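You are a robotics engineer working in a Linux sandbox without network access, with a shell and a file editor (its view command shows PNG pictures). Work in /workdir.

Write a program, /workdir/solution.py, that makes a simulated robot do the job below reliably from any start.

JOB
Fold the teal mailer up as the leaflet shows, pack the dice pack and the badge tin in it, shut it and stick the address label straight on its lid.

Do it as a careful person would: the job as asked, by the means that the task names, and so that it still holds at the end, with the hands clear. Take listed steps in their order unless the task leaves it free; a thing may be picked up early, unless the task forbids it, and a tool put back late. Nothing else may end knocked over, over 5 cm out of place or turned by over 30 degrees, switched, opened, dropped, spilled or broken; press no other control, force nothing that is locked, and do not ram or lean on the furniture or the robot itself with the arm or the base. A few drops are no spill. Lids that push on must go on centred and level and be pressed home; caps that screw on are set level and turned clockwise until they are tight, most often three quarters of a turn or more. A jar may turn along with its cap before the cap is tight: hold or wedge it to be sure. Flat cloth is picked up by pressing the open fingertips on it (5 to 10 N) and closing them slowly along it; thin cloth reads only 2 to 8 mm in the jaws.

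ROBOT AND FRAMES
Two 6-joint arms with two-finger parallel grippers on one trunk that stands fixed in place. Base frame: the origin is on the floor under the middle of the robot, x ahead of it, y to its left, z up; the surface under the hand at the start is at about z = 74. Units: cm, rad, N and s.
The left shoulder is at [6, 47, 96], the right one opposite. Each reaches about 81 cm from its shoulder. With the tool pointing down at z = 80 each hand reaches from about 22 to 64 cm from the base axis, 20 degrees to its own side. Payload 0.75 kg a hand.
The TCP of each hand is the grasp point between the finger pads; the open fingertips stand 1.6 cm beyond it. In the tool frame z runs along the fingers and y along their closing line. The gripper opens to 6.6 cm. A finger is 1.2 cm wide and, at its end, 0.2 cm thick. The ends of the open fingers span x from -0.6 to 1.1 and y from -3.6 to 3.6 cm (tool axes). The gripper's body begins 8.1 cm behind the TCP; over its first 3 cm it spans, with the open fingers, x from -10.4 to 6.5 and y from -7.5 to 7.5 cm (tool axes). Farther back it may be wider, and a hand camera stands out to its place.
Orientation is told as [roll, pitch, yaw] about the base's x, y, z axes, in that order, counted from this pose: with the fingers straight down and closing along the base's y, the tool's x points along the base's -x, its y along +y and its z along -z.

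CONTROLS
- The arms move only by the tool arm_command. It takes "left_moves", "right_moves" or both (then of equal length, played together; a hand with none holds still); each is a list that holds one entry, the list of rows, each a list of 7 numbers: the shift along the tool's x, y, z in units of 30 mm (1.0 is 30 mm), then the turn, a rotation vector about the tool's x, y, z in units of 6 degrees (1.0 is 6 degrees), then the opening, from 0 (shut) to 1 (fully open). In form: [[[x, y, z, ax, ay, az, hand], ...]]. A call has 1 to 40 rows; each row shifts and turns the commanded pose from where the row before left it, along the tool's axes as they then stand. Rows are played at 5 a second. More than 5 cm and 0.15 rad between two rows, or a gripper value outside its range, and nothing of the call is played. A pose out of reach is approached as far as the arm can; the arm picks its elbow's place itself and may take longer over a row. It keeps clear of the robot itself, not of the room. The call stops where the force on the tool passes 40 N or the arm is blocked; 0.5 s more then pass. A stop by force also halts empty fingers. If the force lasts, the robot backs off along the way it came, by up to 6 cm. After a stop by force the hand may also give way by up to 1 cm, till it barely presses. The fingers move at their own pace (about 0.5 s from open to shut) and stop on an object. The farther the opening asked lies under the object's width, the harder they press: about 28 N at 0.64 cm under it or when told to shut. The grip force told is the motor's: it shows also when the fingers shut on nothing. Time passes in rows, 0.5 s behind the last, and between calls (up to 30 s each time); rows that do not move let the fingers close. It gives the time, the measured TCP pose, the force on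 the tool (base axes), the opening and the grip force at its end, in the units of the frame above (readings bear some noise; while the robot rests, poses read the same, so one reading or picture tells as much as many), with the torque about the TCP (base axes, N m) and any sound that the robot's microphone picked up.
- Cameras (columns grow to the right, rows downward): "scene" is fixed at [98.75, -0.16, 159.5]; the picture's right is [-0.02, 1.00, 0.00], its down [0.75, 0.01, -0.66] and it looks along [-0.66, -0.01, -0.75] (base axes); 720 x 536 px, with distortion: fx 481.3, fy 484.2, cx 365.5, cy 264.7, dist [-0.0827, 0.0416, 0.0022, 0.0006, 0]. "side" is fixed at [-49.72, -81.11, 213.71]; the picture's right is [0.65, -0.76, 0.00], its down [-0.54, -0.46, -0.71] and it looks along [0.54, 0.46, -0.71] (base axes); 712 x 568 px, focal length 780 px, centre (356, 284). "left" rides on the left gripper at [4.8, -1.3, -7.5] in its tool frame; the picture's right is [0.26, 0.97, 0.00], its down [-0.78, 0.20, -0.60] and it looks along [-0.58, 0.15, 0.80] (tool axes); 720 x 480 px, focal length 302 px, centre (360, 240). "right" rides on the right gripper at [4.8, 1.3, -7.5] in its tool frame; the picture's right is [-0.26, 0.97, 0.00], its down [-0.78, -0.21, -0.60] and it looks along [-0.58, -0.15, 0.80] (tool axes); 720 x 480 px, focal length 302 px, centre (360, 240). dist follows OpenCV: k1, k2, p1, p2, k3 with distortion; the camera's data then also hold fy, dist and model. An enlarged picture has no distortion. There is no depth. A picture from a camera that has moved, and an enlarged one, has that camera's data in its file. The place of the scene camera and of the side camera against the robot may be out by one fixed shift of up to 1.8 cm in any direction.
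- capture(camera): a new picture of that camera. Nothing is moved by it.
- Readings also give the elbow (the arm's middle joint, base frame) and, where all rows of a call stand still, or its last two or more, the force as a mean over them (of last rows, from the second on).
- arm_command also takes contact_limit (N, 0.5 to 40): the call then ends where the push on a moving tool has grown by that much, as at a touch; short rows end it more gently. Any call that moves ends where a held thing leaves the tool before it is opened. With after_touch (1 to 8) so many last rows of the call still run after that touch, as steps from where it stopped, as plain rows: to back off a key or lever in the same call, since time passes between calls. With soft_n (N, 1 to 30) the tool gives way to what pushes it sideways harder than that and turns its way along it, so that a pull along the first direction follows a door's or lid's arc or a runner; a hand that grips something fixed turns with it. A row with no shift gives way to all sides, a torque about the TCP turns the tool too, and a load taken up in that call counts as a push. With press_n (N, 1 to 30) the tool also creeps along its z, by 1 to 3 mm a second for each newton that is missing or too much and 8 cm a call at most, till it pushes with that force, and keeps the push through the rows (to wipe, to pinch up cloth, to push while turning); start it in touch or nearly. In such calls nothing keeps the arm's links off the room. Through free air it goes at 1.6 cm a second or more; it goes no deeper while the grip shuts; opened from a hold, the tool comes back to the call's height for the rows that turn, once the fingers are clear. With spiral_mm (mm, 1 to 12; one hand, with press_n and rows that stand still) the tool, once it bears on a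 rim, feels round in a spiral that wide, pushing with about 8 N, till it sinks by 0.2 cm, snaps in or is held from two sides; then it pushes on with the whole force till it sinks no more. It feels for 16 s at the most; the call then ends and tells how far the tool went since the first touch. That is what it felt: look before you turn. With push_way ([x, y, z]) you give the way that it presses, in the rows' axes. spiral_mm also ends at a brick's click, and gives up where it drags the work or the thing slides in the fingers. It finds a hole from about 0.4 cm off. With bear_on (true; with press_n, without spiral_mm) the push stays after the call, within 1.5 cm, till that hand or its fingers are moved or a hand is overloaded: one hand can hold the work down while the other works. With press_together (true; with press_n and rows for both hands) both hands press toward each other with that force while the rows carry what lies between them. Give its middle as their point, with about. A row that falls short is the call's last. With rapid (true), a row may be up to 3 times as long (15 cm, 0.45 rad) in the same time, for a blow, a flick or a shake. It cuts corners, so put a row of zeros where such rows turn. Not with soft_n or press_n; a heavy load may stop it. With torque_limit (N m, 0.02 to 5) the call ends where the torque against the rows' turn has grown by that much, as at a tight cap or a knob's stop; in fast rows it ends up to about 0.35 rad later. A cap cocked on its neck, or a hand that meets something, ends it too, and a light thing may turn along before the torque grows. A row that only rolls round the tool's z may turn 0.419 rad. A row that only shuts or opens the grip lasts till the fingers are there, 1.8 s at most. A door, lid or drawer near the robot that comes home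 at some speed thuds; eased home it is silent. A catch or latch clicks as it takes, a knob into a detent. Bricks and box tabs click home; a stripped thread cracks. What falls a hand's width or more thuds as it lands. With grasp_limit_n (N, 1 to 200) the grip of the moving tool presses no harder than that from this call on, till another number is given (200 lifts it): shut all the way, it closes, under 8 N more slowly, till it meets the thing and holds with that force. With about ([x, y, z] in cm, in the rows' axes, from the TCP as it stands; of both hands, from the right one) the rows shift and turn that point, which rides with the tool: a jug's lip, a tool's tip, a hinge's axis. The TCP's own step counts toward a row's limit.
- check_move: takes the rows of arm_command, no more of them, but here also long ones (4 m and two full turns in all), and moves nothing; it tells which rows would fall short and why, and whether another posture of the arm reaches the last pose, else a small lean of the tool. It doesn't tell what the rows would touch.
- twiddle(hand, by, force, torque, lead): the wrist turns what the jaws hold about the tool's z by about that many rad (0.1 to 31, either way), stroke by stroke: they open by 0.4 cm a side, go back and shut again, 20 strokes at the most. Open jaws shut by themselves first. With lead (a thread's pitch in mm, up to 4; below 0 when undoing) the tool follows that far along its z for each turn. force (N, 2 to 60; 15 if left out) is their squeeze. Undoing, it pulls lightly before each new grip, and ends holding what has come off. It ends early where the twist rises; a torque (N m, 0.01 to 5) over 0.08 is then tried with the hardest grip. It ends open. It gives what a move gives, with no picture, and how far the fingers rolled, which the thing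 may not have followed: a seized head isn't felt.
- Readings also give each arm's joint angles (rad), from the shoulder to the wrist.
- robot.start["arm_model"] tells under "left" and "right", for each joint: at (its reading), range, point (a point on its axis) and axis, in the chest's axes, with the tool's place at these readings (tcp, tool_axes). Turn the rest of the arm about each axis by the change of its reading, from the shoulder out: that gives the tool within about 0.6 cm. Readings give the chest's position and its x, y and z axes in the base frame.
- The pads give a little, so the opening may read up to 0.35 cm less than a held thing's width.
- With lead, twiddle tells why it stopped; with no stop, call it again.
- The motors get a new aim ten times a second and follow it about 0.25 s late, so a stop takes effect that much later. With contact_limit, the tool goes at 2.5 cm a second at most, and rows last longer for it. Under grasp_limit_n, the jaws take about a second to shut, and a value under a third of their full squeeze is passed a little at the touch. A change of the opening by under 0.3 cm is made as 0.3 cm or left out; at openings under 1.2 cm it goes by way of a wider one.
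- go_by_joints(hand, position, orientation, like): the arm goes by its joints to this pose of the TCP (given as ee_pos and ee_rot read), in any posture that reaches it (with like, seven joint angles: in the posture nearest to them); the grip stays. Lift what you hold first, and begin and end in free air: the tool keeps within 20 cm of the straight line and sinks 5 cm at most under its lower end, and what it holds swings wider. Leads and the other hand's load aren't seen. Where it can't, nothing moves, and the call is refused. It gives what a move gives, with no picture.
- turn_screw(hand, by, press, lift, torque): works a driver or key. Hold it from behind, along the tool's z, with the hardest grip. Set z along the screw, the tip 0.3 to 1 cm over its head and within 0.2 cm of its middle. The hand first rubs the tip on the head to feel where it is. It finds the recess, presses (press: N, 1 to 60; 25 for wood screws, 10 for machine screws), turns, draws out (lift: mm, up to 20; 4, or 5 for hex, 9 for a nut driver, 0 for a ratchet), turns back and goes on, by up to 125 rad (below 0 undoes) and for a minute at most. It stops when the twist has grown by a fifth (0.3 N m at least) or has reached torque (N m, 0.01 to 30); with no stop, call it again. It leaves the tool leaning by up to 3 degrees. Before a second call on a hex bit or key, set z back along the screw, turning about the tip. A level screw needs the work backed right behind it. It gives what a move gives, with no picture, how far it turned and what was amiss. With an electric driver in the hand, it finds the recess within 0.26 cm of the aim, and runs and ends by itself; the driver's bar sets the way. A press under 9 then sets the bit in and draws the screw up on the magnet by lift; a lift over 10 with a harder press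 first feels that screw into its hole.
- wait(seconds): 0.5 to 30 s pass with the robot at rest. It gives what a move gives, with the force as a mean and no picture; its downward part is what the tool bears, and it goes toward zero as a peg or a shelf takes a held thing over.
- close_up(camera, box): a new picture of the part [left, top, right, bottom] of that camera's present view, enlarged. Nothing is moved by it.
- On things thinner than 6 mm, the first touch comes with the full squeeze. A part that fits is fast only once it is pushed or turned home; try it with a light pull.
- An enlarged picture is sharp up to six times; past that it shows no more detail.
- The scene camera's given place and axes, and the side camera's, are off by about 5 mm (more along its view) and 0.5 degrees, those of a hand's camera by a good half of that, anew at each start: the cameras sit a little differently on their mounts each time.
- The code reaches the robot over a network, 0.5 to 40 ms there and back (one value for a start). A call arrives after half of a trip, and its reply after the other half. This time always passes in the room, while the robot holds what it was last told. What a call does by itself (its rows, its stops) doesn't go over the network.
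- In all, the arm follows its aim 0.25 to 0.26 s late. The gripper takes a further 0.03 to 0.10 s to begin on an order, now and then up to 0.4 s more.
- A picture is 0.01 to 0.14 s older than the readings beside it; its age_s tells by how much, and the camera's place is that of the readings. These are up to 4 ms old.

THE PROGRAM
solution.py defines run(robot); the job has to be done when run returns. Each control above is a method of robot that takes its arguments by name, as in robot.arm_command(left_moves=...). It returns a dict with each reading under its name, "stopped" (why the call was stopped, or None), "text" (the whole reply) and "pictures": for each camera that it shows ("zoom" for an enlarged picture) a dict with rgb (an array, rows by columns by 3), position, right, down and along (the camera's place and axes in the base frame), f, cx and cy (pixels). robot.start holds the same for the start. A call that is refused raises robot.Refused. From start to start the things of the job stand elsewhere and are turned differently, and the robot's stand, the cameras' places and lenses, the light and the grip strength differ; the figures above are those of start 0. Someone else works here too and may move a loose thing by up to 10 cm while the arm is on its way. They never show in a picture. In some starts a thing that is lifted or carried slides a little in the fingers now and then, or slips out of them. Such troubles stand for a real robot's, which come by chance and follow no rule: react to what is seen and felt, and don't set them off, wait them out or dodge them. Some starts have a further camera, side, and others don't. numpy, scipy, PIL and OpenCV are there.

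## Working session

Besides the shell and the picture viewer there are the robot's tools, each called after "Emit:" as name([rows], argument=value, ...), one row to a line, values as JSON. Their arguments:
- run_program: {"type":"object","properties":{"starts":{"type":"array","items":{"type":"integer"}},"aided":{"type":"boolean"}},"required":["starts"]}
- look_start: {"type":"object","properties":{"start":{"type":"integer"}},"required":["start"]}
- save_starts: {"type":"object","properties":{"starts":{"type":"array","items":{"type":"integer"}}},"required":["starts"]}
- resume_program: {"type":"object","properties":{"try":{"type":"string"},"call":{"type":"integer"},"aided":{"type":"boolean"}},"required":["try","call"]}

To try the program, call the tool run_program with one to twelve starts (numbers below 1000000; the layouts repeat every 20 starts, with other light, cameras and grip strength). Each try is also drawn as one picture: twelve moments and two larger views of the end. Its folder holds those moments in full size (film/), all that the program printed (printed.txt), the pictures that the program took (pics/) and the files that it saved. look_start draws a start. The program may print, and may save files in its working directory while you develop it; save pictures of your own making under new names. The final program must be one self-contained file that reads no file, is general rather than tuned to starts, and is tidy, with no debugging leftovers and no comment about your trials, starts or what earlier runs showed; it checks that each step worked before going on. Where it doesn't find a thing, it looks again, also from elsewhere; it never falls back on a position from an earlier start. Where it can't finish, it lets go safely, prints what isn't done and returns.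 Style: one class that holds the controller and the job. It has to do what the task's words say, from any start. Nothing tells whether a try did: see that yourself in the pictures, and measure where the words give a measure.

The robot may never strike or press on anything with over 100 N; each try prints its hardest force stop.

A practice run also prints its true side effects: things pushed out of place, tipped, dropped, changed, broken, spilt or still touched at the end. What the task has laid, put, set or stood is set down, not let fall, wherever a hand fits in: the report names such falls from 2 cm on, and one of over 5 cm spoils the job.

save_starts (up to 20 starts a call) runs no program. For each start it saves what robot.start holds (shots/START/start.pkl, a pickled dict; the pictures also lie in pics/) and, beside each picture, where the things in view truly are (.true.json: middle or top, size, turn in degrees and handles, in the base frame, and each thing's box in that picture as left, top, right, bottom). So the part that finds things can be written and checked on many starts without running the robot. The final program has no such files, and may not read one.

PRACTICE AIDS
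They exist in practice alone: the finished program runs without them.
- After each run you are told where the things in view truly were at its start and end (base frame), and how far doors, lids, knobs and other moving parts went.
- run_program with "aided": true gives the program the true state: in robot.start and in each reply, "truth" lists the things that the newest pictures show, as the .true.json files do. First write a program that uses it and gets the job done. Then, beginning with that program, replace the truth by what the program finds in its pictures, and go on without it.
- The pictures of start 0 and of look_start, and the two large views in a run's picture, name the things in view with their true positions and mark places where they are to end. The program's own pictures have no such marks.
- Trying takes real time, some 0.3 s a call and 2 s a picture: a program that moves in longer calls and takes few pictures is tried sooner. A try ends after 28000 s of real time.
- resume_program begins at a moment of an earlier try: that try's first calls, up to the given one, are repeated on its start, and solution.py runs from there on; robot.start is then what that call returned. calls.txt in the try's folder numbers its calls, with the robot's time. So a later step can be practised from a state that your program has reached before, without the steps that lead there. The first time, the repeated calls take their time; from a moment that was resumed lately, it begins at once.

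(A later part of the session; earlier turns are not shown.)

```bash
cd /workdir && sed -n 305,382p solution.py; sed -n 893,1010p solution.py; sed -n 54,100p runs/136_start203/calls.txt | cut -c1-60 | paste - - - -
```

```text
        return [(np.minimum(red, blue) - green) / (image.max(2) + 25) > level for level in (.04, .09)]
    if name == TIN:
        rich, lemon = (np.minimum(red, 1.25 * green) - blue) / (red + 25), (green - blue - np.abs(red - green)) / (green + 25)
        return [rich > level for level in (.38, .45, .52, .6)] + [lemon > level for level in (.1, .15, .22)]
    return [blue > level for level in (90, 120, 150, 180, 205, 225, 240)]


# Places on the table for the stages of the work, and the hand poses (tip, tilt, azimuth, roll) for calibrating.
FOR_LID, FOR_BACK, FOR_FRONT, FOR_REST = (32, 2), (35, 2), (42, 1), (37.2, 2.5)
FOR_SIDE = {LEFT: (38.5, 1), RIGHT: (38.5, 9)}
FIRST_LOOKS = (((13, 4, 17), 15, 30, 0), ((12, -2, 9), 10, 0, -60), ((13, 8, 10), 10, 60, 60),
               ((15, 4, 13), 35, 80, -10), ((12, 8, 13), 30, -50, -90))
SECOND_LOOKS = (((15, -5, 15), 40, 5, 0), ((14, 10, 8), 25, 0, 20), ((17, 14, 9), 50, -5, -30), ((12, 12, 14), 25, 10, 100))
LOW_OUTLOOK, HIGH_OUTLOOK = ((15, -7, 16), 40), ((19, -4, 22), 58)
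SEARCH = {LEFT: ((42, 36), (55, 32), (30, 32), (55, 45), (36, 48), (33, 20), (54, 20)),
          RIGHT: ((46, -42), (35, -38), (56, -38), (36, -55), (52, -54))}
SPARE_SPOTS = ((36, 36), (46, 36), (56, 35), (63, 33), (25, 30))
DISC = np.array([(x, y, 0) for x in np.arange(-5, 5.1, .2) for y in np.arange(-5, 5.1, .2) if np.hypot(x, y) < 5])

# The fingertip that curls an inner wall down (x, z, lean, lean back, opening, push): at first, and once it has been bent.
CURL = ((14.5, 10, 20, 16, 1, 0, 0), (11, 9.8, 20, 16, 1, .5, 0), (8, 9, 18, 20, 1, .8, -.3), (6, 7.5, 16, 23, 1, .5, -.8),
        (4.8, 5.8, 14, 25, 1, 0, -1.5), (4.6, 3.8, 12, 26, .95, -.7, -2), (5.3, 2.2, 8, 26, .78, -1.5, -1.5),
        (6.5, 1.5, 3, 26, .55, -1, 0))
CURL_AGAIN = ((14, 8.5, 48, 0, 1, 0, 0), (9.5, 8.5, 48, 0, 1, .5, 0), (7, 8, 46, 5, .72, 1, 0), (5.8, 6.4, 25, 18, .68, .5, -1),
              (5.2, 3.8, 12, 25, .78, -.5, -2)) + CURL[-2:]
LABEL_SPOT = vec(1.8, -.3, LID_TOP)
LABEL_CORNER = vec(2.9, -2.6, 0)
WIDEST_BEARING = 31  # Beyond it the forearm that lands the label would have to roll past its stop.


def beside(side, x, z):
    """A point in the plane in which the side walls are worked, x out from the middle."""
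    return vec(side * x, -1, z)


def inward(side, x, z):
    return vec(-side * x, 0, z)


def on_side(side, angle, r):
    """A point r from the crease along a side wall that stands at an angle."""
    return beside(side, 9.33 + r * np.cos(np.radians(angle)), CARD / 2 + r * np.sin(np.radians(angle)))


def on_wall(end, x, angle, r):
    """A point r from the crease along the front (end -1) or back wall (end 1), and the way that folds it on."""
    cosine, sine = np.cos(np.radians(angle)), np.sin(np.radians(angle))
    return vec(x, end * (5.4 + r * cosine), CARD / 2 + r * sine), vec(0, -end * sine, cosine)


def tuck_grip(side, lid, tuck):
    """Fingertip and tool axes of a hand pinching the tuck flap from beyond its edge."""
    at, _ = on_panel({'back': 90, 'lid': lid, 'tuck': tuck}, 'tuck', side * 2.5, 23.85)
    return at, rx(lid + tuck) @ (lean(RIGHT, 20, 0, 90) if side == RIGHT else lean(LEFT, 12, 0, -90))


def flap_grip(folds, name, x, y, yaw):
    """Fingertip and tool axes of the left hand pinching a flap by its faces."""
    at, Q = on_panel(folds, name, x, y)
    return at, Q @ rz(yaw) @ np.array([[0, 0, 1.], [1, 0, 0], [0, 1, 0]])


class MailerPacker:
    """The controller of both arms and the job."""

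    def __init__(self, robot):
        self.robot, self.reading = robot, robot.start
        self.box = vec(30, 0, SQUARE)
        self.folds = dict.fromkeys(NAMES[1:], 0.)
        self.places, self.balance, self.sightings, self.locked = {}, {}, [], set()
        self.clicked = self.labelled = False
        self.outlook, self.mismatch = LOW_OUTLOOK, 0
        self.cal = {side: CAL_MEAN.copy() for side in HANDS}
        self.sense = {side: np.zeros(6) for side in HANDS}
        self.finger = dict.fromkeys(HANDS, 0)
        self.sent, self.aim, self.push, self.jaw = {}, {}, {}, {}
        for side in HANDS:
            self.take_over(side)
    def drag(self, place, x, y):
        """Slides the mailer under two fingertips; it ends away from the robot, which takes up the joints' play."""
        def slide(spot):
            path = [spot] + [shift + Q @ spot for shift, Q in way]
            ways = [unit(b - a + 1e-6) * [1, 1, 0] for a, b in zip(path, path[1:])]
            return [key(at, push=2 * ahead - 6.5 * UP) for at, ahead in zip(path[1:], ways)]

        way = self.way_to((place[0] - 3, place[1]), .8)
        way += [(way[-1][0] + way[-1][1] @ [0, run, 0], way[-1][1]) for run in (.75, 1.5, 2.25, 3)]
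        self.swing({side: key((side * x, y, 8), self.squared() @ lean(side, 12, -7), 0) for side in HANDS})
        self.move({side: [key((side * x, y, 1.5)), key((side * x, y, .35), rows=2), key(push=-6.5 * UP)] for side in HANDS})
        spots = {side: vec(*self.tip(side)[:2], .35) for side in HANDS}
        self.move({side: slide(spots[side]) for side in HANDS})
        self.box = vec(*place, SQUARE)
        for _ in range(4):
            lags = {side: (spots[side] - self.tip(side)) * [1, 1, 0] for side in HANDS}
            if max(map(np.linalg.norm, lags.values())) < .4:
                break
            self.move({side: [key(push=self.push[side] + 1.5 * lags[side], rows=2)] for side in HANDS})
        self.move({side: [key(push=-6.5 * UP, rows=2), key(push=0), key(spots[side] + UP * 1.2, rows=2),
                          key(spots[side] + [side * 2, -1, 8])] for side in HANDS})
        self.stand_by(*HANDS)

    def pin(self, x, y, R, force):
        """The right hand's fingertips hold flat card down on the table."""
        self.swing({RIGHT: key((x + 4, y - 2, 7.5), R, 0)})
        self.go(RIGHT, key((x, y, 3.3)), key((x, y, 1.3)), key((x, y, .32), rows=3), key(push=-force * UP))

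    def unpin(self):
        at = self.goal(RIGHT)[0]
        self.go(RIGHT, key(push=-4 * UP, rows=2), key(push=0), key(at + UP, rows=2), key(at + UP * 3), key(at + [4, -2, 7]))

    def pry(self, side, hinge, y, length, force, angles):
        """Pushes a fingertip against a flat flap's cut edge and carries the edge through the angles by friction."""
        R, way = lean(side, 18), inward(side, 1, 0)
        edge = vec(side * (hinge + length), y, 0)
        self.swing({side: key(edge - way * 1.5 + UP * 7, R, .7, finger=lower(R))})
        for _ in range(4):
            near = edge + UP * .06
            self.go(side, key(near - way + UP * .7, push=0), key(near - way * .6, push=-2 * UP, rows=3),
                    key(near - way * .1, push=way * force - 2 * UP, rows=2))
            short = (edge - self.tip(side)) @ way
            if -.6 < short < .45 and self.tip(side)[2] < .17:
                break
            edge = edge + UP * (.09 if short > .45 else -.13)
        self.go(side, key(edge - way * .1, push=way * force - 8 * UP, rows=3))
        arc = [key(edge + way * length - (length + .1) * (way * np.cos(a) - UP * np.sin(a)),
                   push=force * (way * np.cos(a) - UP * np.sin(a))) for a in np.radians(angles)]
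        height = length * np.sin(np.radians(angles[-1]))
        self.go(side, key(push=way * force - UP, rows=2), *arc, key(), key(edge - way * .5 + UP * height, push=0),
                key(edge - way * 1.5 + UP * 5), pace=5)

    def scoop(self, edge, at, R):
        """The left hand slides a finger under a raised flap and pinches it."""
        way = unit(R[:, 2] * [1, 1, 0])
        under = vec(*edge, 0) + way * 1.5
        self.swing({LEFT: key(under - way * 3.5 + UP * 6, R, .4, finger=lower(R))})
        self.go(LEFT, key(under - way * 3.3 + UP), key(under - way * 3 + UP * .6, rows=2), key(under + UP * .6, rows=5),
                key(under + UP), key(at - UP * .2, rows=3), key(at, jaw=0, rows=5), key(rows=3, finger=0))
        if self.width(LEFT) > .08:
            return True
        self.leave(LEFT, key(jaw=.4), key(at - R[:, 2] * 6))
        return False

    def raise_back(self):
        """Takes the lid by its left wing and pulls the back wall up and over by it, sparing the lid's crease."""
        def wing(back, fold=None):
            fold = np.interp(back, [0, 60], [40, 8]) if fold is None else fold
            return flap_grip({'back': back, 'lid': max(-7, -back / 3), 'left wing': fold}, 'left wing', -11.4, 18, -18)

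        first = self.folds['back'] * (self.folds['back'] > 28)
        if not first:
            self.pin(4, 16, lean(RIGHT, 35), 18)
            self.pry(LEFT, 8.22, 17.6, 4.92, 5.5, np.linspace(10.5, 42, 4))
            pinched = self.scoop((-13.1, 18.5), *wing(0))
            self.unpin()
            if not pinched:
                return self.stand_by(RIGHT)
        self.pin(4, -3.6, tilt(RIGHT, 42, -10, -100), 16)
        if first:
            at, R = wing(first, 5)[0], wing(first)[1]
            self.swing({LEFT: key(at - R[:, 2] * 9 + [0, -8, 0], R, .8)})
            self.go(LEFT, key(at - R[:, 2] * 6), key(at, rows=4), key(*wing(first), jaw=0, rows=5), key(rows=2))
        self.go(LEFT, *[key(*wing(back)) for back in np.arange(75, first, -5)[::-1]], key(rows=5), key(*wing(62), rows=2))
        self.unpin()
        self.pin(17.8, 0, lean(RIGHT, 22), 16)
        self.go(LEFT, *[key(*wing(back)) for back in range(67, 133, 5)])
        self.wait(5)
        self.go(LEFT, *[key(*wing(*folds)) for folds in ((125, 4), (117, 0), (109, -12), (100, -22), (92, -22), (85, -5))])
        at, R = wing(85, -5)
        self.leave(LEFT, key(jaw=.5, rows=4), key(at - R[:, 2] * 6), key(at - R[:, 2] * 8 + [0, -8, 0]))
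        self.unpin()
        self.stand_by(RIGHT)
        self.folds['back'] = 68

    def squash(self, end, x, r):
        """Presses a wall slowly far past upright, so that its crease sets square."""
        way = on_wall(end, x, 151, r)[1]
        self.go(LEFT, key(on_wall(end, x, 151, r)[0], push=way * 7, rows=10))
        for force in np.minimum(7 + .7 * np.arange(1, 13), 13):
            _, y, z = self.tip(LEFT)
            angle = np.degrees(np.arctan2(z - CARD / 2, end * y - 5.4)) + 2
            if angle > 157:
                break
            self.go(LEFT, key(on_wall(end, x, max(151, angle + 3), r)[0], push=way * force, rows=5))
        self.wait(1)

    def set_back(self):
        """Reaches behind the raised lid and presses the back wall over; the hand's camera passes wide of the tuck flap."""
        def wall(angle, r=5, force=0, rows=1, hand=(28, -8)):
            at, way = on_wall(1, -4, angle, r)
            return key(at, lean(LEFT, *hand), push=way * force, rows=rows)

        def behind(angle):
            at = on_wall(1, -6, angle, 14)[0] + [0, 6, 0]
            return [key((-21, -2, 17), lean(LEFT, 40), 0), key(at + [-14, 0, 2], lean(LEFT, 50)), key(at, lean(LEFT, 50, -6))]

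        over = [key((-5, 8, 13), lean(LEFT, 50, -22)), wall(105, 11, hand=(48, -26)), wall(118, 8, hand=(40, -22))]
54 111.5 s capture	55 115.4 s arm_command	56 118.0 s arm_command	57 121.5 s arm_command
58 123.8 s arm_command	59 124.9 s arm_command	60 127.4 s arm_command	61 135.1 s arm_command
62 140.0 s arm_command	63 142.5 s arm_command	64 149.3 s arm_command	65 152.1 s arm_command
66 157.2 s arm_command	67 159.7 s arm_command	68 166.4 s arm_command	69 168.9 s arm_command
70 172.2 s arm_command	71 173.0 s go_by_joints	72 173.8 s go_by_joints	73 175.9 s arm_command
74 179.4 s arm_command	75 183.0 s go_by_joints	76 184.2 s go_by_joints	77 184.2 s capture
78 184.2 s capture	79 188.7 s arm_command	80 188.7 s capture	81 188.7 s capture
82 195.8 s arm_command	83 197.8 s arm_command	84 199.8 s arm_command	85 202.3 s arm_command
86 205.1 s arm_command	87 205.2 s capture	88 205.2 s capture	89 215.9 s arm_command
90 218.4 s arm_command	91 223.6 s arm_command	92 227.2 s arm_command	93 230.3 s arm_command
94 232.6 s arm_command	95 239.4 s arm_command	96 241.9 s arm_command	97 245.2 s arm_command
98 250.7 s wait	99 254.4 s arm_command	100 258.0 s arm_command	
```

```bash
cd /workdir && grep -l "out of reach" runs/*/printed.txt runs/*/log.txt 2>/dev/null | tail -20; dev/m 136_start203 3 430 064 065 095 096 099 100 107 108 film/04
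```

```text
runs/136_start203/printed.txt
runs/096_start43/log.txt
```

View /workdir/v/a.png

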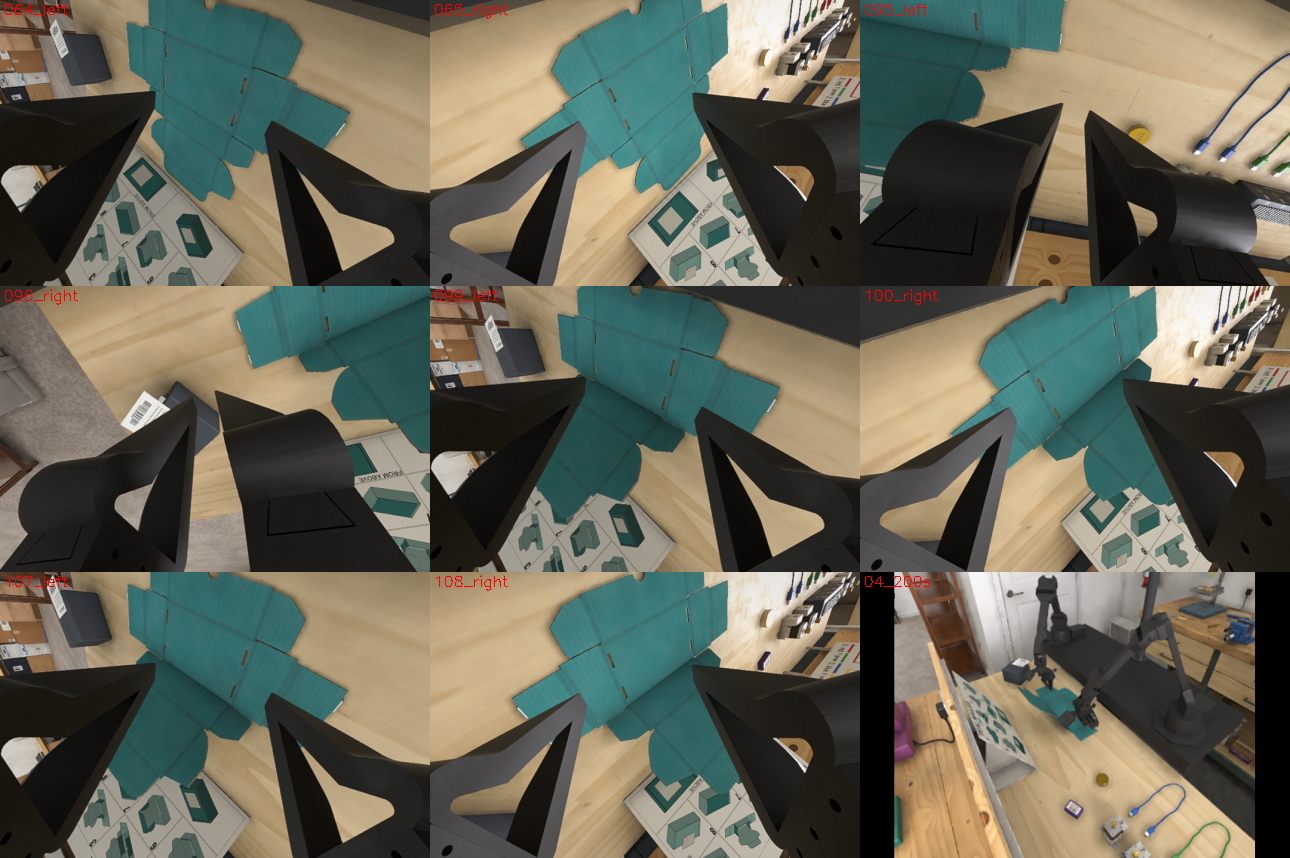

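Emit:
run_program(starts=[212,213,214,215,216,217,218,219,423,631,844,1057], aided=false)

```text
start 212: the program ran to its end; ended at 1151 s after 411 calls; force stops 0; side effects: none; picture: runs/137_start212/film.png
truly, at the start (base frame, cm): teal mailer middle [25.9, -0.2, 74.1], turned -101.0 degrees; dice pack middle [37.2, 44.0, 74.9], turned 9.0 degrees; teal mailer inside top [26.3, -0.3, 74.3], turned -101.0 degrees; badge tin middle [55.6, 44.2, 74.8], turned 43.0 degrees; address label middle [53.5, -39.4, 81.5], turned -98.0 degrees; teal mailer back wall middle [34.1, -1.8, 74.1], turned to -0.0 degrees (shut 90.0, open 0.0); teal mailer right outer wall middle [23.5, -12.2, 74.1], turned to -0.0 degrees (shut 90.0, open 0.0); teal mailer right back ear middle [31.7, -13.0, 74.1], turned to 0.0 degrees (shut 90.0, open 0.0); teal mailer front wall middle [17.7, 1.5, 74.1], turned to -0.0 degrees (shut 90.0, open 0.0); teal mailer right wall top middle [22.8, -15.5, 74.1], turned to 0.0 degrees (shut 90.0, open 0.0); teal mailer lid middle [42.1, -3.5, 74.1], turned to -0.0 degrees (shut 90.0, open 0.0); teal mailer left back ear middle [36.2, 9.3, 74.1], turned to 0.0 degrees (shut 90.0, open 0.0); teal mailer left outer wall middle [28.3, 11.9, 74.1], turned to -0.0 degrees (shut 90.0, open 0.0); teal mailer right lid wing middle [40.1, -13.6, 74.1], turned to 0.0 degrees (shut 90.0, open 0.0); teal mailer right inner wall middle [22.2, -18.6, 74.1], turned to 0.0 degrees (shut 90.0, open 0.0); teal mailer left inner wall middle [29.6, 18.3, 74.1], turned to 0.0 degrees (shut 90.0, open 0.0)
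truly, at the end (base frame, cm): teal mailer middle [38.0, 2.4, 74.1], turned -92.0 degrees; dice pack middle [37.8, 5.7, 75.2], turned 178.0 degrees; teal mailer inside top [38.4, 2.4, 74.3], turned -92.0 degrees; badge tin middle [37.7, -0.7, 75.1], turned 79.0 degrees; address label middle [37.9, 0.8, 80.0], turned -92.0 degrees; teal mailer left wall top middle [38.3, 11.4, 80.1], turned to 89.9 degrees (shut 90.0, open 0.0); teal mailer left front ear middle [35.3, 11.5, 77.0], turned to 89.5 degrees (shut 90.0, open 0.0); teal mailer left outer wall middle [38.4, 11.8, 77.1], turned to 89.5 degrees (shut 90.0, open 0.0); teal mailer left inner wall middle [38.3, 11.0, 77.2], turned to 89.4 degrees (shut 90.0, open 0.0); teal mailer left lid wing middle [38.4, 10.2, 77.7], turned to 100.0 degrees (shut 90.0, open 0.0); teal mailer right wall top middle [37.7, -6.6, 80.0], turned to 93.8 degrees (shut 90.0, open 0.0); teal mailer left back ear middle [41.3, 11.3, 76.9], turned to 89.5 degrees (shut 90.0, open 0.0); teal mailer right outer wall middle [37.7, -6.9, 77.1], turned to 89.6 degrees (shut 90.0, open 0.0); teal mailer right inner wall middle [37.7, -6.2, 77.1], turned to 85.5 degrees (shut 90.0, open 0.0); teal mailer right lid wing middle [37.9, -5.4, 77.7], turned to 100.1 degrees (shut 90.0, open 0.0); teal mailer right back ear middle [40.7, -6.7, 76.9], turned to 89.5 degrees (shut 90.0, open 0.0)
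truly, parts that move: teal mailer back wall turns from 90 (shut) to 0 (open) degrees: -0 at the start, -0.1 to 160.8 on the way, 91 at the end; teal mailer right outer wall turns from 90 (shut) to 0 (open) degrees: -0 at the start, -3.5 to 90.4 on the way, 89.6 at the end; teal mailer right back ear turns from 90 (shut) to 0 (open) degrees: 0 at the start, -71.9 to 153.6 on the way, 89.5 at the end; teal mailer front wall turns from 90 (shut) to 0 (open) degrees: -0 at the start, -0 to 152.9 on the way, 89.4 at the end; teal mailer right wall top turns from 90 (shut) to 0 (open) degrees: 0 at the start, -0.8 to 99.1 on the way, 93.8 at the end; teal mailer lid turns from 90 (shut) to 0 (open) degrees: -0 at the start, -6.2 to 91.5 on the way, 91.5 at the end; teal mailer left back ear turns from 90 (shut) to 0 (open) degrees: 0 at the start, -71.9 to 152.4 on the way, 89.5 at the end; teal mailer left outer wall turns from 90 (shut) to 0 (open) degrees: -0 at the start, -0.3 to 90.5 on the way, 89.5 at the end
The mailer is folded, packed, shut and labelled.

start 213: the program ran to its end; ended at 1125 s after 407 calls; force stops 0; side effects: none; picture: runs/137_start213/film.png
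truly, at the start (base frame, cm): teal mailer middle [29.9, 2.8, 74.1], turned -116.0 degrees; dice pack middle [37.8, 39.6, 74.9], turned 93.0 degrees; teal mailer inside top [30.2, 2.7, 74.3], turned -116.0 degrees; badge tin middle [64.3, 34.7, 74.8], turned 91.0 degrees; address label middle [43.0, -32.9, 81.5], turned -124.0 degrees; teal mailer right back ear middle [32.3, -11.0, 74.1], turned to 0.0 degrees (shut 90.0, open 0.0); teal mailer right lid wing middle [40.3, -13.8, 74.1], turned to 0.0 degrees (shut 90.0, open 0.0); teal mailer right outer wall middle [24.5, -8.2, 74.1], turned to -0.0 degrees (shut 90.0, open 0.0); teal mailer back wall middle [37.4, -0.8, 74.1], turned to -0.0 degrees (shut 90.0, open 0.0); teal mailer right wall top middle [23.1, -11.2, 74.1], turned to 0.0 degrees (shut 90.0, open 0.0); teal mailer right inner wall middle [21.6, -14.1, 74.1], turned to 0.0 degrees (shut 90.0, open 0.0); teal mailer lid middle [44.8, -4.4, 74.1], turned to -0.0 degrees (shut 90.0, open 0.0); teal mailer right front ear middle [17.5, -3.8, 74.1], turned to -0.0 degrees (shut 90.0, open 0.0); teal mailer tuck flap middle [51.8, -7.9, 74.1], turned to -0.0 degrees (shut 90.0, open 0.0); teal mailer front wall middle [22.4, 6.5, 74.1], turned to 0.0 degrees (shut 90.0, open 0.0); teal mailer left back ear middle [42.3, 9.4, 74.1], turned to 0.0 degrees (shut 90.0, open 0.0)
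truly, at the end (base frame, cm): teal mailer middle [37.5, 2.3, 74.1], turned -91.0 degrees; dice pack middle [37.3, 5.8, 75.2], turned -1.0 degrees; teal mailer inside top [37.9, 2.3, 74.3], turned -91.0 degrees; badge tin middle [36.9, -1.0, 75.1], turned 70.0 degrees; address label middle [37.3, 0.7, 80.0], turned -91.0 degrees; teal mailer left wall top middle [37.7, 11.3, 80.0], turned to 92.0 degrees (shut 90.0, open 0.0); teal mailer left front ear middle [34.6, 11.4, 77.0], turned to 89.5 degrees (shut 90.0, open 0.0); teal mailer left outer wall middle [37.7, 11.6, 77.1], turned to 89.5 degrees (shut 90.0, open 0.0); teal mailer left lid wing middle [37.7, 10.2, 77.7], turned to 97.7 degrees (shut 90.0, open 0.0); teal mailer left inner wall middle [37.7, 10.9, 77.1], turned to 87.3 degrees (shut 90.0, open 0.0); teal mailer left back ear middle [40.6, 11.2, 76.9], turned to 89.5 degrees (shut 90.0, open 0.0); teal mailer right wall top middle [37.3, -6.7, 80.0], turned to 93.4 degrees (shut 90.0, open 0.0); label feeder middle [47.0, -35.6, 77.7], turned -124.0 degrees; teal mailer right front ear middle [34.2, -6.7, 77.0], turned to 89.5 degrees (shut 90.0, open 0.0); teal mailer right outer wall middle [37.2, -7.1, 77.1], turned to 89.5 degrees (shut 90.0, open 0.0); teal mailer lid middle [37.5, 2.3, 79.8], turned to 91.5 degrees (shut 90.0, open 0.0)
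truly, parts that move: teal mailer right back ear turns from 90 (shut) to 0 (open) degrees: 0 at the start, -74 to 141.5 on the way, 89.5 at the end; teal mailer right lid wing turns from 90 (shut) to 0 (open) degrees: 0 at the start, 0 to 172 on the way, 100.2 at the end; teal mailer right outer wall turns from 90 (shut) to 0 (open) degrees: -0 at the start, -2 to 90.4 on the way, 89.5 at the end; teal mailer back wall turns from 90 (shut) to 0 (open) degrees: -0 at the start, -0.1 to 161.5 on the way, 91 at the end; teal mailer right wall top turns from 90 (shut) to 0 (open) degrees: 0 at the start, -0.7 to 99 on the way, 93.4 at the end; teal mailer right inner wall turns from 90 (shut) to 0 (open) degrees: 0 at the start, 0 to 109.8 on the way, 85.9 at the end; teal mailer lid turns from 90 (shut) to 0 (open) degrees: -0 at the start, -7.2 to 91.5 on the way, 91.5 at the end; teal mailer right front ear turns from 90 (shut) to 0 (open) degrees: -0 at the start, -63.5 to 161.8 on the way, 89.5 at the end
The mailer is folded, packed, shut and labelled.

start 214: the program ran to its end; ended at 1213 s after 433 calls; force stops 0; side effects: none; picture: runs/137_start214/film.png
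truly, at the start (base frame, cm): teal mailer middle [32.6, 1.7, 74.1], turned -103.0 degrees; dice pack middle [39.8, 39.2, 74.9], turned -36.0 degrees; teal mailer inside top [33.0, 1.7, 74.3], turned -103.0 degrees; badge tin middle [49.3, 39.2, 74.8], turned -11.0 degrees; address label middle [34.6, -36.4, 81.5], turned -88.0 degrees; teal mailer back wall middle [40.7, -0.1, 74.1], turned to -0.0 degrees (shut 90.0, open 0.0); teal mailer right back ear middle [38.1, -11.1, 74.1], turned to 0.0 degrees (shut 90.0, open 0.0); teal mailer right outer wall middle [29.9, -10.3, 74.1], turned to -0.0 degrees (shut 90.0, open 0.0); teal mailer right wall top middle [29.2, -13.5, 74.1], turned to 0.0 degrees (shut 90.0, open 0.0); teal mailer left inner wall middle [36.6, 20.1, 74.1], turned to 0.0 degrees (shut 90.0, open 0.0); teal mailer front wall middle [24.4, 3.5, 74.1], turned to 0.0 degrees (shut 90.0, open 0.0); teal mailer right lid wing middle [46.5, -12.0, 74.1], turned to 0.0 degrees (shut 90.0, open 0.0); teal mailer right front ear middle [22.1, -7.6, 74.1], turned to -0.0 degrees (shut 90.0, open 0.0); teal mailer lid middle [48.7, -1.8, 74.1], turned to -0.0 degrees (shut 90.0, open 0.0); teal mailer right inner wall middle [28.5, -16.6, 74.1], turned to 0.0 degrees (shut 90.0, open 0.0); teal mailer left wall top middle [35.9, 17.0, 74.1], turned to 0.0 degrees (shut 90.0, open 0.0)
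truly, at the end (base frame, cm): teal mailer middle [38.2, 2.4, 74.1], turned -92.0 degrees; teal mailer inside top [38.6, 2.4, 74.3], turned -92.0 degrees; address label middle [38.2, 0.5, 80.0], turned -92.0 degrees; label feeder middle [39.4, -36.3, 77.7], turned -88.0 degrees; teal mailer left wall top middle [38.5, 11.4, 80.0], turned to 91.9 degrees (shut 90.0, open 0.0); teal mailer left front ear middle [35.4, 11.5, 77.0], turned to 89.5 degrees (shut 90.0, open 0.0); teal mailer left outer wall middle [38.5, 11.7, 77.1], turned to 89.5 degrees (shut 90.0, open 0.0); teal mailer left inner wall middle [38.5, 11.0, 77.1], turned to 87.4 degrees (shut 90.0, open 0.0); teal mailer left lid wing middle [38.5, 10.2, 77.7], turned to 99.8 degrees (shut 90.0, open 0.0); teal mailer right wall top middle [38.0, -6.6, 80.0], turned to 93.5 degrees (shut 90.0, open 0.0); teal mailer left back ear middle [41.5, 11.3, 76.9], turned to 89.5 degrees (shut 90.0, open 0.0); teal mailer right front ear middle [34.9, -6.5, 77.0], turned to 89.5 degrees (shut 90.0, open 0.0); teal mailer right outer wall middle [38.0, -7.0, 77.1], turned to 89.5 degrees (shut 90.0, open 0.0); teal mailer right inner wall middle [38.0, -6.3, 77.1], turned to 85.8 degrees (shut 90.0, open 0.0); teal mailer right lid wing middle [38.1, -5.4, 77.7], turned to 99.9 degrees (shut 90.0, open 0.0); teal mailer right back ear middle [40.9, -6.7, 76.9], turned to 89.5 degrees (shut 90.0, open 0.0)
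truly, parts that move: teal mailer back wall turns from 90 (shut) to 0 (open) degrees: -0 at the start, -0.1 to 162 on the way, 91 at the end; teal mailer right back ear turns from 90 (shut) to 0 (open) degrees: 0 at the start, -76.3 to 144.3 on the way, 89.5 at the end; teal mailer right outer wall turns from 90 (shut) to 0 (open) degrees: -0 at the start, -1.8 to 90.4 on the way, 89.5 at the end; teal mailer right wall top turns from 90 (shut) to 0 (open) degrees: 0 at the start, -0.7 to 98.9 on the way, 93.5 at the end; teal mailer left inner wall turns from 90 (shut) to 0 (open) degrees: 0 at the start, -0.3 to 111 on the way, 87.4 at the end; teal mailer front wall turns from 90 (shut) to 0 (open) degrees: 0 at the start, 0 to 155.4 on the way, 89.4 at the end; teal mailer right lid wing turns from 90 (shut) to 0 (open) degrees: 0 at the start, 0 to 172 on the way, 99.9 at the end; teal mailer right front ear turns from 90 (shut) to 0 (open) degrees: -0 at the start, -53.4 to 165.2 on the way, 89.5 at the end
The mailer is folded, packed, shut and labelled.

start 215: the program ran to its end; ended at 156 s after 84 calls; force stops 0; side effects: none; picture: runs/137_start215/film.png
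truly, at the start (base frame, cm): teal mailer middle [31.8, -5.1, 74.1], turned -112.0 degrees; dice pack middle [36.4, 32.5, 74.9], turned 113.0 degrees; teal mailer inside top [32.1, -5.2, 74.3], turned -112.0 degrees; badge tin middle [55.5, 29.0, 74.8], turned 66.0 degrees; address label middle [41.0, -41.6, 81.5], turned -119.0 degrees; teal mailer back wall middle [39.5, -8.2, 74.1], turned to -0.0 degrees (shut 90.0, open 0.0); teal mailer right back ear middle [35.1, -18.7, 74.1], turned to 0.0 degrees (shut 90.0, open 0.0); teal mailer right outer wall middle [27.1, -16.5, 74.1], turned to -0.0 degrees (shut 90.0, open 0.0); teal mailer right wall top middle [25.9, -19.5, 74.1], turned to 0.0 degrees (shut 90.0, open 0.0); teal mailer front wall middle [24.1, -1.9, 74.1], turned to 0.0 degrees (shut 90.0, open 0.0); teal mailer right front ear middle [19.9, -12.5, 74.1], turned to -0.0 degrees (shut 90.0, open 0.0); teal mailer lid middle [47.1, -11.3, 74.1], turned to -0.0 degrees (shut 90.0, open 0.0); teal mailer right lid wing middle [43.2, -20.9, 74.1], turned to 0.0 degrees (shut 90.0, open 0.0); teal mailer right inner wall middle [24.6, -22.5, 74.1], turned to 0.0 degrees (shut 90.0, open 0.0); teal mailer left back ear middle [43.7, 2.3, 74.1], turned to 0.0 degrees (shut 90.0, open 0.0); teal mailer left outer wall middle [36.4, 6.3, 74.1], turned to -0.0 degrees (shut 90.0, open 0.0)
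truly, at the end (base frame, cm): teal mailer middle [32.1, 0.7, 74.2], turned -95.0 degrees; dice pack middle [36.4, 32.5, 74.9], turned 113.0 degrees; teal mailer inside top [32.4, 0.7, 74.3], turned -95.0 degrees; badge tin middle [45.0, 36.5, 74.8], turned 66.0 degrees; address label middle [41.0, -41.6, 81.5], turned -119.0 degrees; teal mailer left inner wall middle [33.7, 19.5, 74.2], turned to -0.0 degrees (shut 90.0, open 0.0); teal mailer right inner wall middle [30.4, -18.0, 74.2], turned to 0.0 degrees (shut 90.0, open 0.0); teal mailer left wall top middle [33.4, 16.3, 74.2], turned to 0.6 degrees (shut 90.0, open 0.0); teal mailer right wall top middle [30.7, -14.8, 74.2], turned to 0.3 degrees (shut 90.0, open 0.0); teal mailer left outer wall middle [33.1, 13.0, 74.1], turned to -0.0 degrees (shut 90.0, open 0.0); teal mailer right outer wall middle [31.0, -11.5, 74.1], turned to -0.0 degrees (shut 90.0, open 0.0); teal mailer left front ear middle [24.9, 12.8, 74.2], turned to 0.0 degrees (shut 90.0, open 0.0); teal mailer right back ear middle [39.2, -11.3, 74.2], turned to 0.1 degrees (shut 90.0, open 0.0); teal mailer left back ear middle [41.2, 11.3, 74.2], turned to 0.1 degrees (shut 90.0, open 0.0); teal mailer right front ear middle [22.9, -9.9, 74.2], turned to 0.1 degrees (shut 90.0, open 0.0); label feeder middle [45.2, -44.0, 77.7], turned -119.0 degrees
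truly, parts that move: teal mailer back wall turns from 90 (shut) to 0 (open) degrees: -0 at the start, -0 to -0 on the way, 0 at the end; teal mailer right back ear turns from 90 (shut) to 0 (open) degrees: 0 at the start, 0 to 0.1 on the way, 0.1 at the end; teal mailer right outer wall turns from 90 (shut) to 0 (open) degrees: -0 at the start, -0 to -0 on the way, -0 at the end; teal mailer right wall top turns from 90 (shut) to 0 (open) degrees: 0 at the start, 0 to 0.3 on the way, 0.3 at the end; teal mailer front wall turns from 90 (shut) to 0 (open) degrees: 0 at the start, 0 to 0.2 on the way, 0.2 at the end; teal mailer right front ear turns from 90 (shut) to 0 (open) degrees: -0 at the start, -0 to 0.1 on the way, 0.1 at the end; teal mailer lid turns from 90 (shut) to 0 (open) degrees: -0 at the start, -0 to -0 on the way, -0 at the end; teal mailer right lid wing turns from 90 (shut) to 0 (open) degrees: 0 at the start, 0 to 0 on the way, 0 at the end
Trying again: the mailer does not look as expected
Not done: laying the mailer square, folding the back wall, folding the front wall, folding the left ears, raising the left wall, locking the left wall, folding the right ears, raising the right wall, locking the right wall, packing, folding the wings, shutting the lid, sticking the label on (the mailer does not look as expected).

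start 216: the program ran to its end; ended at 1147 s after 417 calls; force stops 0; side effects: none; picture: runs/137_start216/film.png
truly, at the start (base frame, cm): teal mailer middle [33.5, 6.7, 74.1], turned -95.0 degrees; dice pack middle [35.8, 42.8, 74.9], turned -21.0 degrees; teal mailer inside top [33.8, 6.7, 74.3], turned -95.0 degrees; badge tin middle [61.4, 44.0, 74.8], turned -141.0 degrees; address label middle [37.2, -42.1, 81.5], turned -81.0 degrees; teal mailer right outer wall middle [32.4, -5.6, 74.1], turned to -0.0 degrees (shut 90.0, open 0.0); teal mailer right wall top middle [32.1, -8.8, 74.1], turned to 0.0 degrees (shut 90.0, open 0.0); teal mailer right back ear middle [40.7, -5.3, 74.1], turned to 0.0 degrees (shut 90.0, open 0.0); teal mailer right inner wall middle [31.9, -12.1, 74.1], turned to 0.0 degrees (shut 90.0, open 0.0); teal mailer right front ear middle [24.3, -3.9, 74.1], turned to -0.0 degrees (shut 90.0, open 0.0); teal mailer back wall middle [41.8, 6.0, 74.1], turned to -0.0 degrees (shut 90.0, open 0.0); teal mailer left inner wall middle [35.0, 25.4, 74.1], turned to 0.0 degrees (shut 90.0, open 0.0); teal mailer right lid wing middle [49.1, -5.0, 74.1], turned to 0.0 degrees (shut 90.0, open 0.0); teal mailer left wall top middle [34.8, 22.2, 74.1], turned to 0.0 degrees (shut 90.0, open 0.0); teal mailer front wall middle [25.2, 7.4, 74.1], turned to 0.0 degrees (shut 90.0, open 0.0); teal mailer left back ear middle [42.6, 17.3, 74.1], turned to 0.0 degrees (shut 90.0, open 0.0)
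truly, at the end (base frame, cm): teal mailer middle [38.3, 2.0, 74.1], turned -91.0 degrees; dice pack middle [37.9, 5.6, 75.2], turned 179.0 degrees; teal mailer inside top [38.7, 2.0, 74.3], turned -91.0 degrees; badge tin middle [37.7, -1.1, 75.1], turned -100.0 degrees; address label middle [38.0, 0.3, 80.0], turned -91.0 degrees; teal mailer left wall top middle [38.5, 11.0, 80.0], turned to 91.0 degrees (shut 90.0, open 0.0); teal mailer left front ear middle [35.4, 11.1, 77.0], turned to 89.5 degrees (shut 90.0, open 0.0); teal mailer left outer wall middle [38.5, 11.3, 77.1], turned to 89.5 degrees (shut 90.0, open 0.0); teal mailer left inner wall middle [38.5, 10.6, 77.1], turned to 88.3 degrees (shut 90.0, open 0.0); teal mailer left lid wing middle [38.6, 9.8, 77.7], turned to 100.0 degrees (shut 90.0, open 0.0); teal mailer right wall top middle [38.1, -7.0, 80.0], turned to 93.5 degrees (shut 90.0, open 0.0); label feeder middle [41.7, -41.6, 77.7], turned -80.0 degrees; teal mailer left back ear middle [41.5, 10.9, 76.9], turned to 89.5 degrees (shut 90.0, open 0.0); teal mailer right front ear middle [35.1, -7.0, 77.0], turned to 89.5 degrees (shut 90.0, open 0.0); teal mailer right outer wall middle [38.1, -7.4, 77.1], turned to 89.5 degrees (shut 90.0, open 0.0); teal mailer right inner wall middle [38.1, -6.6, 77.1], turned to 85.8 degrees (shut 90.0, open 0.0)
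truly, parts that move: teal mailer right outer wall turns from 90 (shut) to 0 (open) degrees: -0 at the start, -2.4 to 90.4 on the way, 89.5 at the end; teal mailer right wall top turns from 90 (shut) to 0 (open) degrees: 0 at the start, -0.8 to 99 on the way, 93.5 at the end; teal mailer right back ear turns from 90 (shut) to 0 (open) degrees: 0 at the start, -76 to 144 on the way, 89.5 at the end; teal mailer right inner wall turns from 90 (shut) to 0 (open) degrees: 0 at the start, 0 to 108.7 on the way, 85.8 at the end; teal mailer right front ear turns from 90 (shut) to 0 (open) degrees: -0 at the start, -67.6 to 166.4 on the way, 89.5 at the end; teal mailer back wall turns from 90 (shut) to 0 (open) degrees: -0 at the start, -0.1 to 161.9 on the way, 91 at the end; teal mailer left inner wall turns from 90 (shut) to 0 (open) degrees: 0 at the start, -0.2 to 110.8 on the way, 88.3 at the end; teal mailer right lid wing turns from 90 (shut) to 0 (open) degrees: 0 at the start, 0 to 172 on the way, 100.2 at the end
Trying again: the badge tin was missed
The mailer is folded, packed, shut and labelled.

start 217: the program ran to its end; ended at 1134 s after 404 calls; force stops 0; side effects: none; picture: runs/137_start217/film.png
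truly, at the start (base frame, cm): teal mailer middle [27.7, -2.0, 74.1], turned -76.0 degrees; dice pack middle [38.9, 36.6, 74.9], turned 100.0 degrees; teal mailer inside top [28.1, -1.9, 74.3], turned -76.0 degrees; badge tin middle [62.2, 31.9, 74.8], turned 169.0 degrees; address label middle [45.2, -48.6, 81.5], turned -107.0 degrees; teal mailer right outer wall middle [30.7, -13.9, 74.1], turned to -0.0 degrees (shut 90.0, open 0.0); teal mailer front wall middle [19.6, -3.9, 74.1], turned to 0.0 degrees (shut 90.0, open 0.0); teal mailer right front ear middle [22.5, -15.0, 74.1], turned to -0.0 degrees (shut 90.0, open 0.0); teal mailer right wall top middle [31.4, -17.1, 74.1], turned to 0.0 degrees (shut 90.0, open 0.0); teal mailer left lid wing middle [41.4, 12.0, 74.1], turned to 0.0 degrees (shut 90.0, open 0.0); teal mailer back wall middle [35.9, 0.0, 74.1], turned to -0.0 degrees (shut 90.0, open 0.0); teal mailer left back ear middle [33.0, 11.0, 74.1], turned to 0.0 degrees (shut 90.0, open 0.0); teal mailer right back ear middle [38.4, -11.1, 74.1], turned to 0.0 degrees (shut 90.0, open 0.0); teal mailer right inner wall middle [32.2, -20.2, 74.1], turned to 0.0 degrees (shut 90.0, open 0.0); teal mailer left inner wall middle [23.3, 16.3, 74.1], turned to 0.0 degrees (shut 90.0, open 0.0); teal mailer left wall top middle [24.0, 13.2, 74.1], turned to 0.0 degrees (shut 90.0, open 0.0)
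truly, at the end (base frame, cm): teal mailer middle [37.4, 2.1, 74.1], turned -91.0 degrees; dice pack middle [37.3, 5.3, 75.2], turned -1.0 degrees; teal mailer inside top [37.8, 2.1, 74.3], turned -91.0 degrees; badge tin middle [36.9, -0.9, 75.1], turned -150.0 degrees; address label middle [37.1, 0.5, 80.0], turned -91.0 degrees; teal mailer left wall top middle [37.6, 11.1, 80.0], turned to 93.1 degrees (shut 90.0, open 0.0); teal mailer left front ear middle [34.5, 11.2, 77.0], turned to 89.5 degrees (shut 90.0, open 0.0); teal mailer left outer wall middle [37.6, 11.5, 77.1], turned to 89.5 degrees (shut 90.0, open 0.0); teal mailer left lid wing middle [37.6, 9.9, 77.7], turned to 100.0 degrees (shut 90.0, open 0.0); teal mailer left inner wall middle [37.5, 10.8, 77.1], turned to 86.2 degrees (shut 90.0, open 0.0); teal mailer right wall top middle [37.2, -6.9, 80.0], turned to 93.3 degrees (shut 90.0, open 0.0); teal mailer left back ear middle [40.5, 11.1, 76.9], turned to 89.5 degrees (shut 90.0, open 0.0); teal mailer right front ear middle [34.2, -6.8, 77.0], turned to 89.5 degrees (shut 90.0, open 0.0); teal mailer right outer wall middle [37.2, -7.2, 77.1], turned to 89.5 degrees (shut 90.0, open 0.0); teal mailer right inner wall middle [37.2, -6.5, 77.1], turned to 86.0 degrees (shut 90.0, open 0.0); teal mailer right lid wing middle [37.3, -5.7, 77.7], turned to 100.2 degrees (shut 90.0, open 0.0)
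truly, parts that move: teal mailer right outer wall turns from 90 (shut) to 0 (open) degrees: -0 at the start, -4.4 to 90.5 on the way, 89.5 at the end; teal mailer front wall turns from 90 (shut) to 0 (open) degrees: 0 at the start, 0 to 159.3 on the way, 89.4 at the end; teal mailer right front ear turns from 90 (shut) to 0 (open) degrees: -0 at the start, -66.3 to 161.3 on the way, 89.5 at the end; teal mailer right wall top turns from 90 (shut) to 0 (open) degrees: 0 at the start, -0.8 to 99.1 on the way, 93.3 at the end; teal mailer left lid wing turns from 90 (shut) to 0 (open) degrees: 0 at the start, -4.7 to 172 on the way, 100 at the end; teal mailer back wall turns from 90 (shut) to 0 (open) degrees: -0 at the start, -0.1 to 162.2 on the way, 91 at the end; teal mailer left back ear turns from 90 (shut) to 0 (open) degrees: 0 at the start, -77.1 to 148.1 on the way, 89.5 at the end; teal mailer right back ear turns from 90 (shut) to 0 (open) degrees: 0 at the start, -77.1 to 153.3 on the way, 89.5 at the end
The mailer is folded, packed, shut and labelled.

start 218: the program ran to its end; ended at 1203 s after 424 calls; force stops 0; side effects: none; picture: runs/137_start218/film.png
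truly, at the start (base frame, cm): teal mailer middle [31.9, -10.8, 74.1], turned -100.0 degrees; dice pack middle [51.4, 22.6, 74.9], turned 133.0 degrees; teal mailer inside top [32.3, -10.9, 74.3], turned -100.0 degrees; badge tin middle [57.1, 33.7, 74.8], turned -117.0 degrees; address label middle [44.9, -55.4, 81.5], turned -116.0 degrees; teal mailer right back ear middle [38.0, -23.5, 74.1], turned to 0.0 degrees (shut 90.0, open 0.0); teal mailer right outer wall middle [29.7, -22.9, 74.1], turned to -0.0 degrees (shut 90.0, open 0.0); teal mailer right wall top middle [29.1, -26.1, 74.1], turned to 0.0 degrees (shut 90.0, open 0.0); teal mailer back wall middle [40.2, -12.3, 74.1], turned to -0.0 degrees (shut 90.0, open 0.0); teal mailer left inner wall middle [35.3, 7.7, 74.1], turned to 0.0 degrees (shut 90.0, open 0.0); teal mailer left wall top middle [34.8, 4.5, 74.1], turned to 0.0 degrees (shut 90.0, open 0.0); teal mailer right lid wing middle [46.4, -24.0, 74.1], turned to 0.0 degrees (shut 90.0, open 0.0); teal mailer left outer wall middle [34.2, 1.3, 74.1], turned to -0.0 degrees (shut 90.0, open 0.0); teal mailer right inner wall middle [28.5, -29.3, 74.1], turned to 0.0 degrees (shut 90.0, open 0.0); teal mailer lid middle [48.2, -13.8, 74.1], turned to -0.0 degrees (shut 90.0, open 0.0); teal mailer left front ear middle [25.9, 1.9, 74.1], turned to -0.0 degrees (shut 90.0, open 0.0)
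truly, at the end (base frame, cm): teal mailer middle [38.1, 2.7, 74.1], turned -91.0 degrees; dice pack middle [37.6, 6.0, 75.2], turned 179.0 degrees; teal mailer inside top [38.5, 2.7, 74.3], turned -91.0 degrees; badge tin middle [37.8, -0.4, 75.1], turned -78.0 degrees; address label middle [38.1, 1.0, 80.0], turned -92.0 degrees; teal mailer left wall top middle [38.3, 11.7, 80.0], turned to 92.2 degrees (shut 90.0, open 0.0); teal mailer left front ear middle [35.3, 11.7, 77.0], turned to 89.5 degrees (shut 90.0, open 0.0); teal mailer left outer wall middle [38.3, 12.0, 77.1], turned to 89.5 degrees (shut 90.0, open 0.0); teal mailer left lid wing middle [38.4, 10.5, 77.7], turned to 98.7 degrees (shut 90.0, open 0.0); teal mailer left inner wall middle [38.3, 11.3, 77.1], turned to 87.1 degrees (shut 90.0, open 0.0); teal mailer left back ear middle [41.3, 11.6, 76.9], turned to 89.5 degrees (shut 90.0, open 0.0); teal mailer right wall top middle [37.9, -6.4, 80.0], turned to 93.0 degrees (shut 90.0, open 0.0); lead plug middle [41.4, 38.6, 74.7], turned -90.0 degrees; motor lead middle [29.1, 42.2, 74.3]; teal mailer right front ear middle [34.8, -6.3, 77.0], turned to 89.5 degrees (shut 90.0, open 0.0); teal mailer right outer wall middle [37.9, -6.7, 77.1], turned to 89.5 degrees (shut 90.0, open 0.0)
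truly, parts that move: teal mailer right back ear turns from 90 (shut) to 0 (open) degrees: 0 at the start, -75 to 154.7 on the way, 89.5 at the end; teal mailer right outer wall turns from 90 (shut) to 0 (open) degrees: -0 at the start, -2.3 to 90.5 on the way, 89.5 at the end; teal mailer right wall top turns from 90 (shut) to 0 (open) degrees: 0 at the start, -0.7 to 99.2 on the way, 93 at the end; teal mailer back wall turns from 90 (shut) to 0 (open) degrees: -0 at the start, -0.1 to 161.7 on the way, 91 at the end; teal mailer left inner wall turns from 90 (shut) to 0 (open) degrees: 0 at the start, 0 to 109.9 on the way, 87.1 at the end; teal mailer left wall top turns from 90 (shut) to 0 (open) degrees: 0 at the start, -0.6 to 96.9 on the way, 92.2 at the end; teal mailer right lid wing turns from 90 (shut) to 0 (open) degrees: 0 at the start, 0 to 172 on the way, 99.8 at the end; teal mailer left outer wall turns from 90 (shut) to 0 (open) degrees: -0 at the start, -0.1 to 90.4 on the way, 89.5 at the end
The mailer is folded, packed, shut and labelled.

start 219: the program ran to its end; ended at 1176 s after 585 calls; force stops 0; side effects: none; picture: runs/137_start219/film.png
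truly, at the start (base frame, cm): teal mailer middle [26.3, 1.6, 74.1], turned -94.0 degrees; dice pack middle [56.9, 47.5, 74.9], turned 98.0 degrees; teal mailer inside top [26.7, 1.6, 74.3], turned -94.0 degrees; badge tin middle [32.8, 37.9, 74.8], turned -72.0 degrees; address label middle [34.3, -36.1, 81.5], turned -107.0 degrees; teal mailer right outer wall middle [25.6, -10.6, 74.1], turned to -0.0 degrees (shut 90.0, open 0.0); teal mailer right back ear middle [33.8, -10.2, 74.1], turned to 0.0 degrees (shut 90.0, open 0.0); teal mailer right wall top middle [25.4, -13.9, 74.1], turned to 0.0 degrees (shut 90.0, open 0.0); teal mailer right inner wall middle [25.2, -17.1, 74.1], turned to 0.0 degrees (shut 90.0, open 0.0); teal mailer back wall middle [34.7, 1.1, 74.1], turned to -0.0 degrees (shut 90.0, open 0.0); teal mailer right front ear middle [17.4, -9.2, 74.1], turned to -0.0 degrees (shut 90.0, open 0.0); teal mailer left inner wall middle [27.5, 20.4, 74.1], turned to 0.0 degrees (shut 90.0, open 0.0); teal mailer left wall top middle [27.3, 17.2, 74.1], turned to 0.0 degrees (shut 90.0, open 0.0); teal mailer left back ear middle [35.2, 12.5, 74.1], turned to 0.0 degrees (shut 90.0, open 0.0); teal mailer right lid wing middle [42.3, -9.7, 74.1], turned to 0.0 degrees (shut 90.0, open 0.0); teal mailer front wall middle [18.0, 2.1, 74.1], turned to -0.0 degrees (shut 90.0, open 0.0)
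truly, at the end (base frame, cm): teal mailer middle [37.8, 2.0, 74.1], turned -91.0 degrees; dice pack middle [54.3, 44.7, 75.8], turned 117.0 degrees; teal mailer inside top [38.2, 2.0, 74.3], turned -91.0 degrees; badge tin middle [37.9, -0.9, 75.1], turned 168.0 degrees; address label middle [34.3, -36.1, 81.5], turned -107.0 degrees; teal mailer left lid wing middle [43.3, 12.3, 85.3], turned to 2.5 degrees (shut 90.0, open 0.0); teal mailer left wall top middle [37.9, 11.0, 80.0], turned to 93.2 degrees (shut 90.0, open 0.0); teal mailer right lid wing middle [43.0, -8.5, 85.3], turned to 0.2 degrees (shut 90.0, open 0.0); label feeder middle [38.9, -37.5, 77.7], turned -107.0 degrees; teal mailer tuck flap middle [43.2, 1.9, 93.1], turned to 0.1 degrees (shut 90.0, open 0.0); teal mailer left front ear middle [34.9, 11.1, 77.0], turned to 89.5 degrees (shut 90.0, open 0.0); teal mailer left outer wall middle [38.0, 11.4, 77.1], turned to 89.5 degrees (shut 90.0, open 0.0); teal mailer left inner wall middle [37.9, 10.6, 77.1], turned to 86.1 degrees (shut 90.0, open 0.0); teal mailer right wall top middle [37.6, -7.0, 80.0], turned to 93.0 degrees (shut 90.0, open 0.0); teal mailer left back ear middle [41.0, 11.0, 77.0], turned to 89.5 degrees (shut 90.0, open 0.0); teal mailer lid middle [43.2, 1.9, 85.3], turned to 0.8 degrees (shut 90.0, open 0.0)
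truly, parts that move: teal mailer right outer wall turns from 90 (shut) to 0 (open) degrees: -0 at the start, -3.2 to 90.5 on the way, 89.5 at the end; teal mailer right back ear turns from 90 (shut) to 0 (open) degrees: 0 at the start, -76.9 to 145.3 on the way, 89.5 at the end; teal mailer right wall top turns from 90 (shut) to 0 (open) degrees: 0 at the start, -0.7 to 98.7 on the way, 93 at the end; teal mailer right inner wall turns from 90 (shut) to 0 (open) degrees: 0 at the start, 0 to 109.5 on the way, 86.3 at the end; teal mailer back wall turns from 90 (shut) to 0 (open) degrees: -0 at the start, -0.1 to 162.2 on the way, 89.4 at the end; teal mailer right front ear turns from 90 (shut) to 0 (open) degrees: -0 at the start, -63 to 165.2 on the way, 89.5 at the end; teal mailer left inner wall turns from 90 (shut) to 0 (open) degrees: 0 at the start, 0 to 110.6 on the way, 86.1 at the end; teal mailer left wall top turns from 90 (shut) to 0 (open) degrees: 0 at the start, -0.3 to 94.8 on the way, 93.2 at the end
Trying again: the dice pack was missed
Trying again: the dice pack is not to be seen
Trying again: the dice pack is not to be seen
Trying again: the dice pack is not to be seen
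Trying again: the dice pack is not to be seen
Trying again: the dice pack is not to be seen
Not done: packing, folding the wings, shutting the lid, sticking the label on (the card does not stay as it should).

start 423: the program ran to its end; ended at 1127 s after 398 calls; force stops 0; side effects: none; picture: runs/137_start423/film.png
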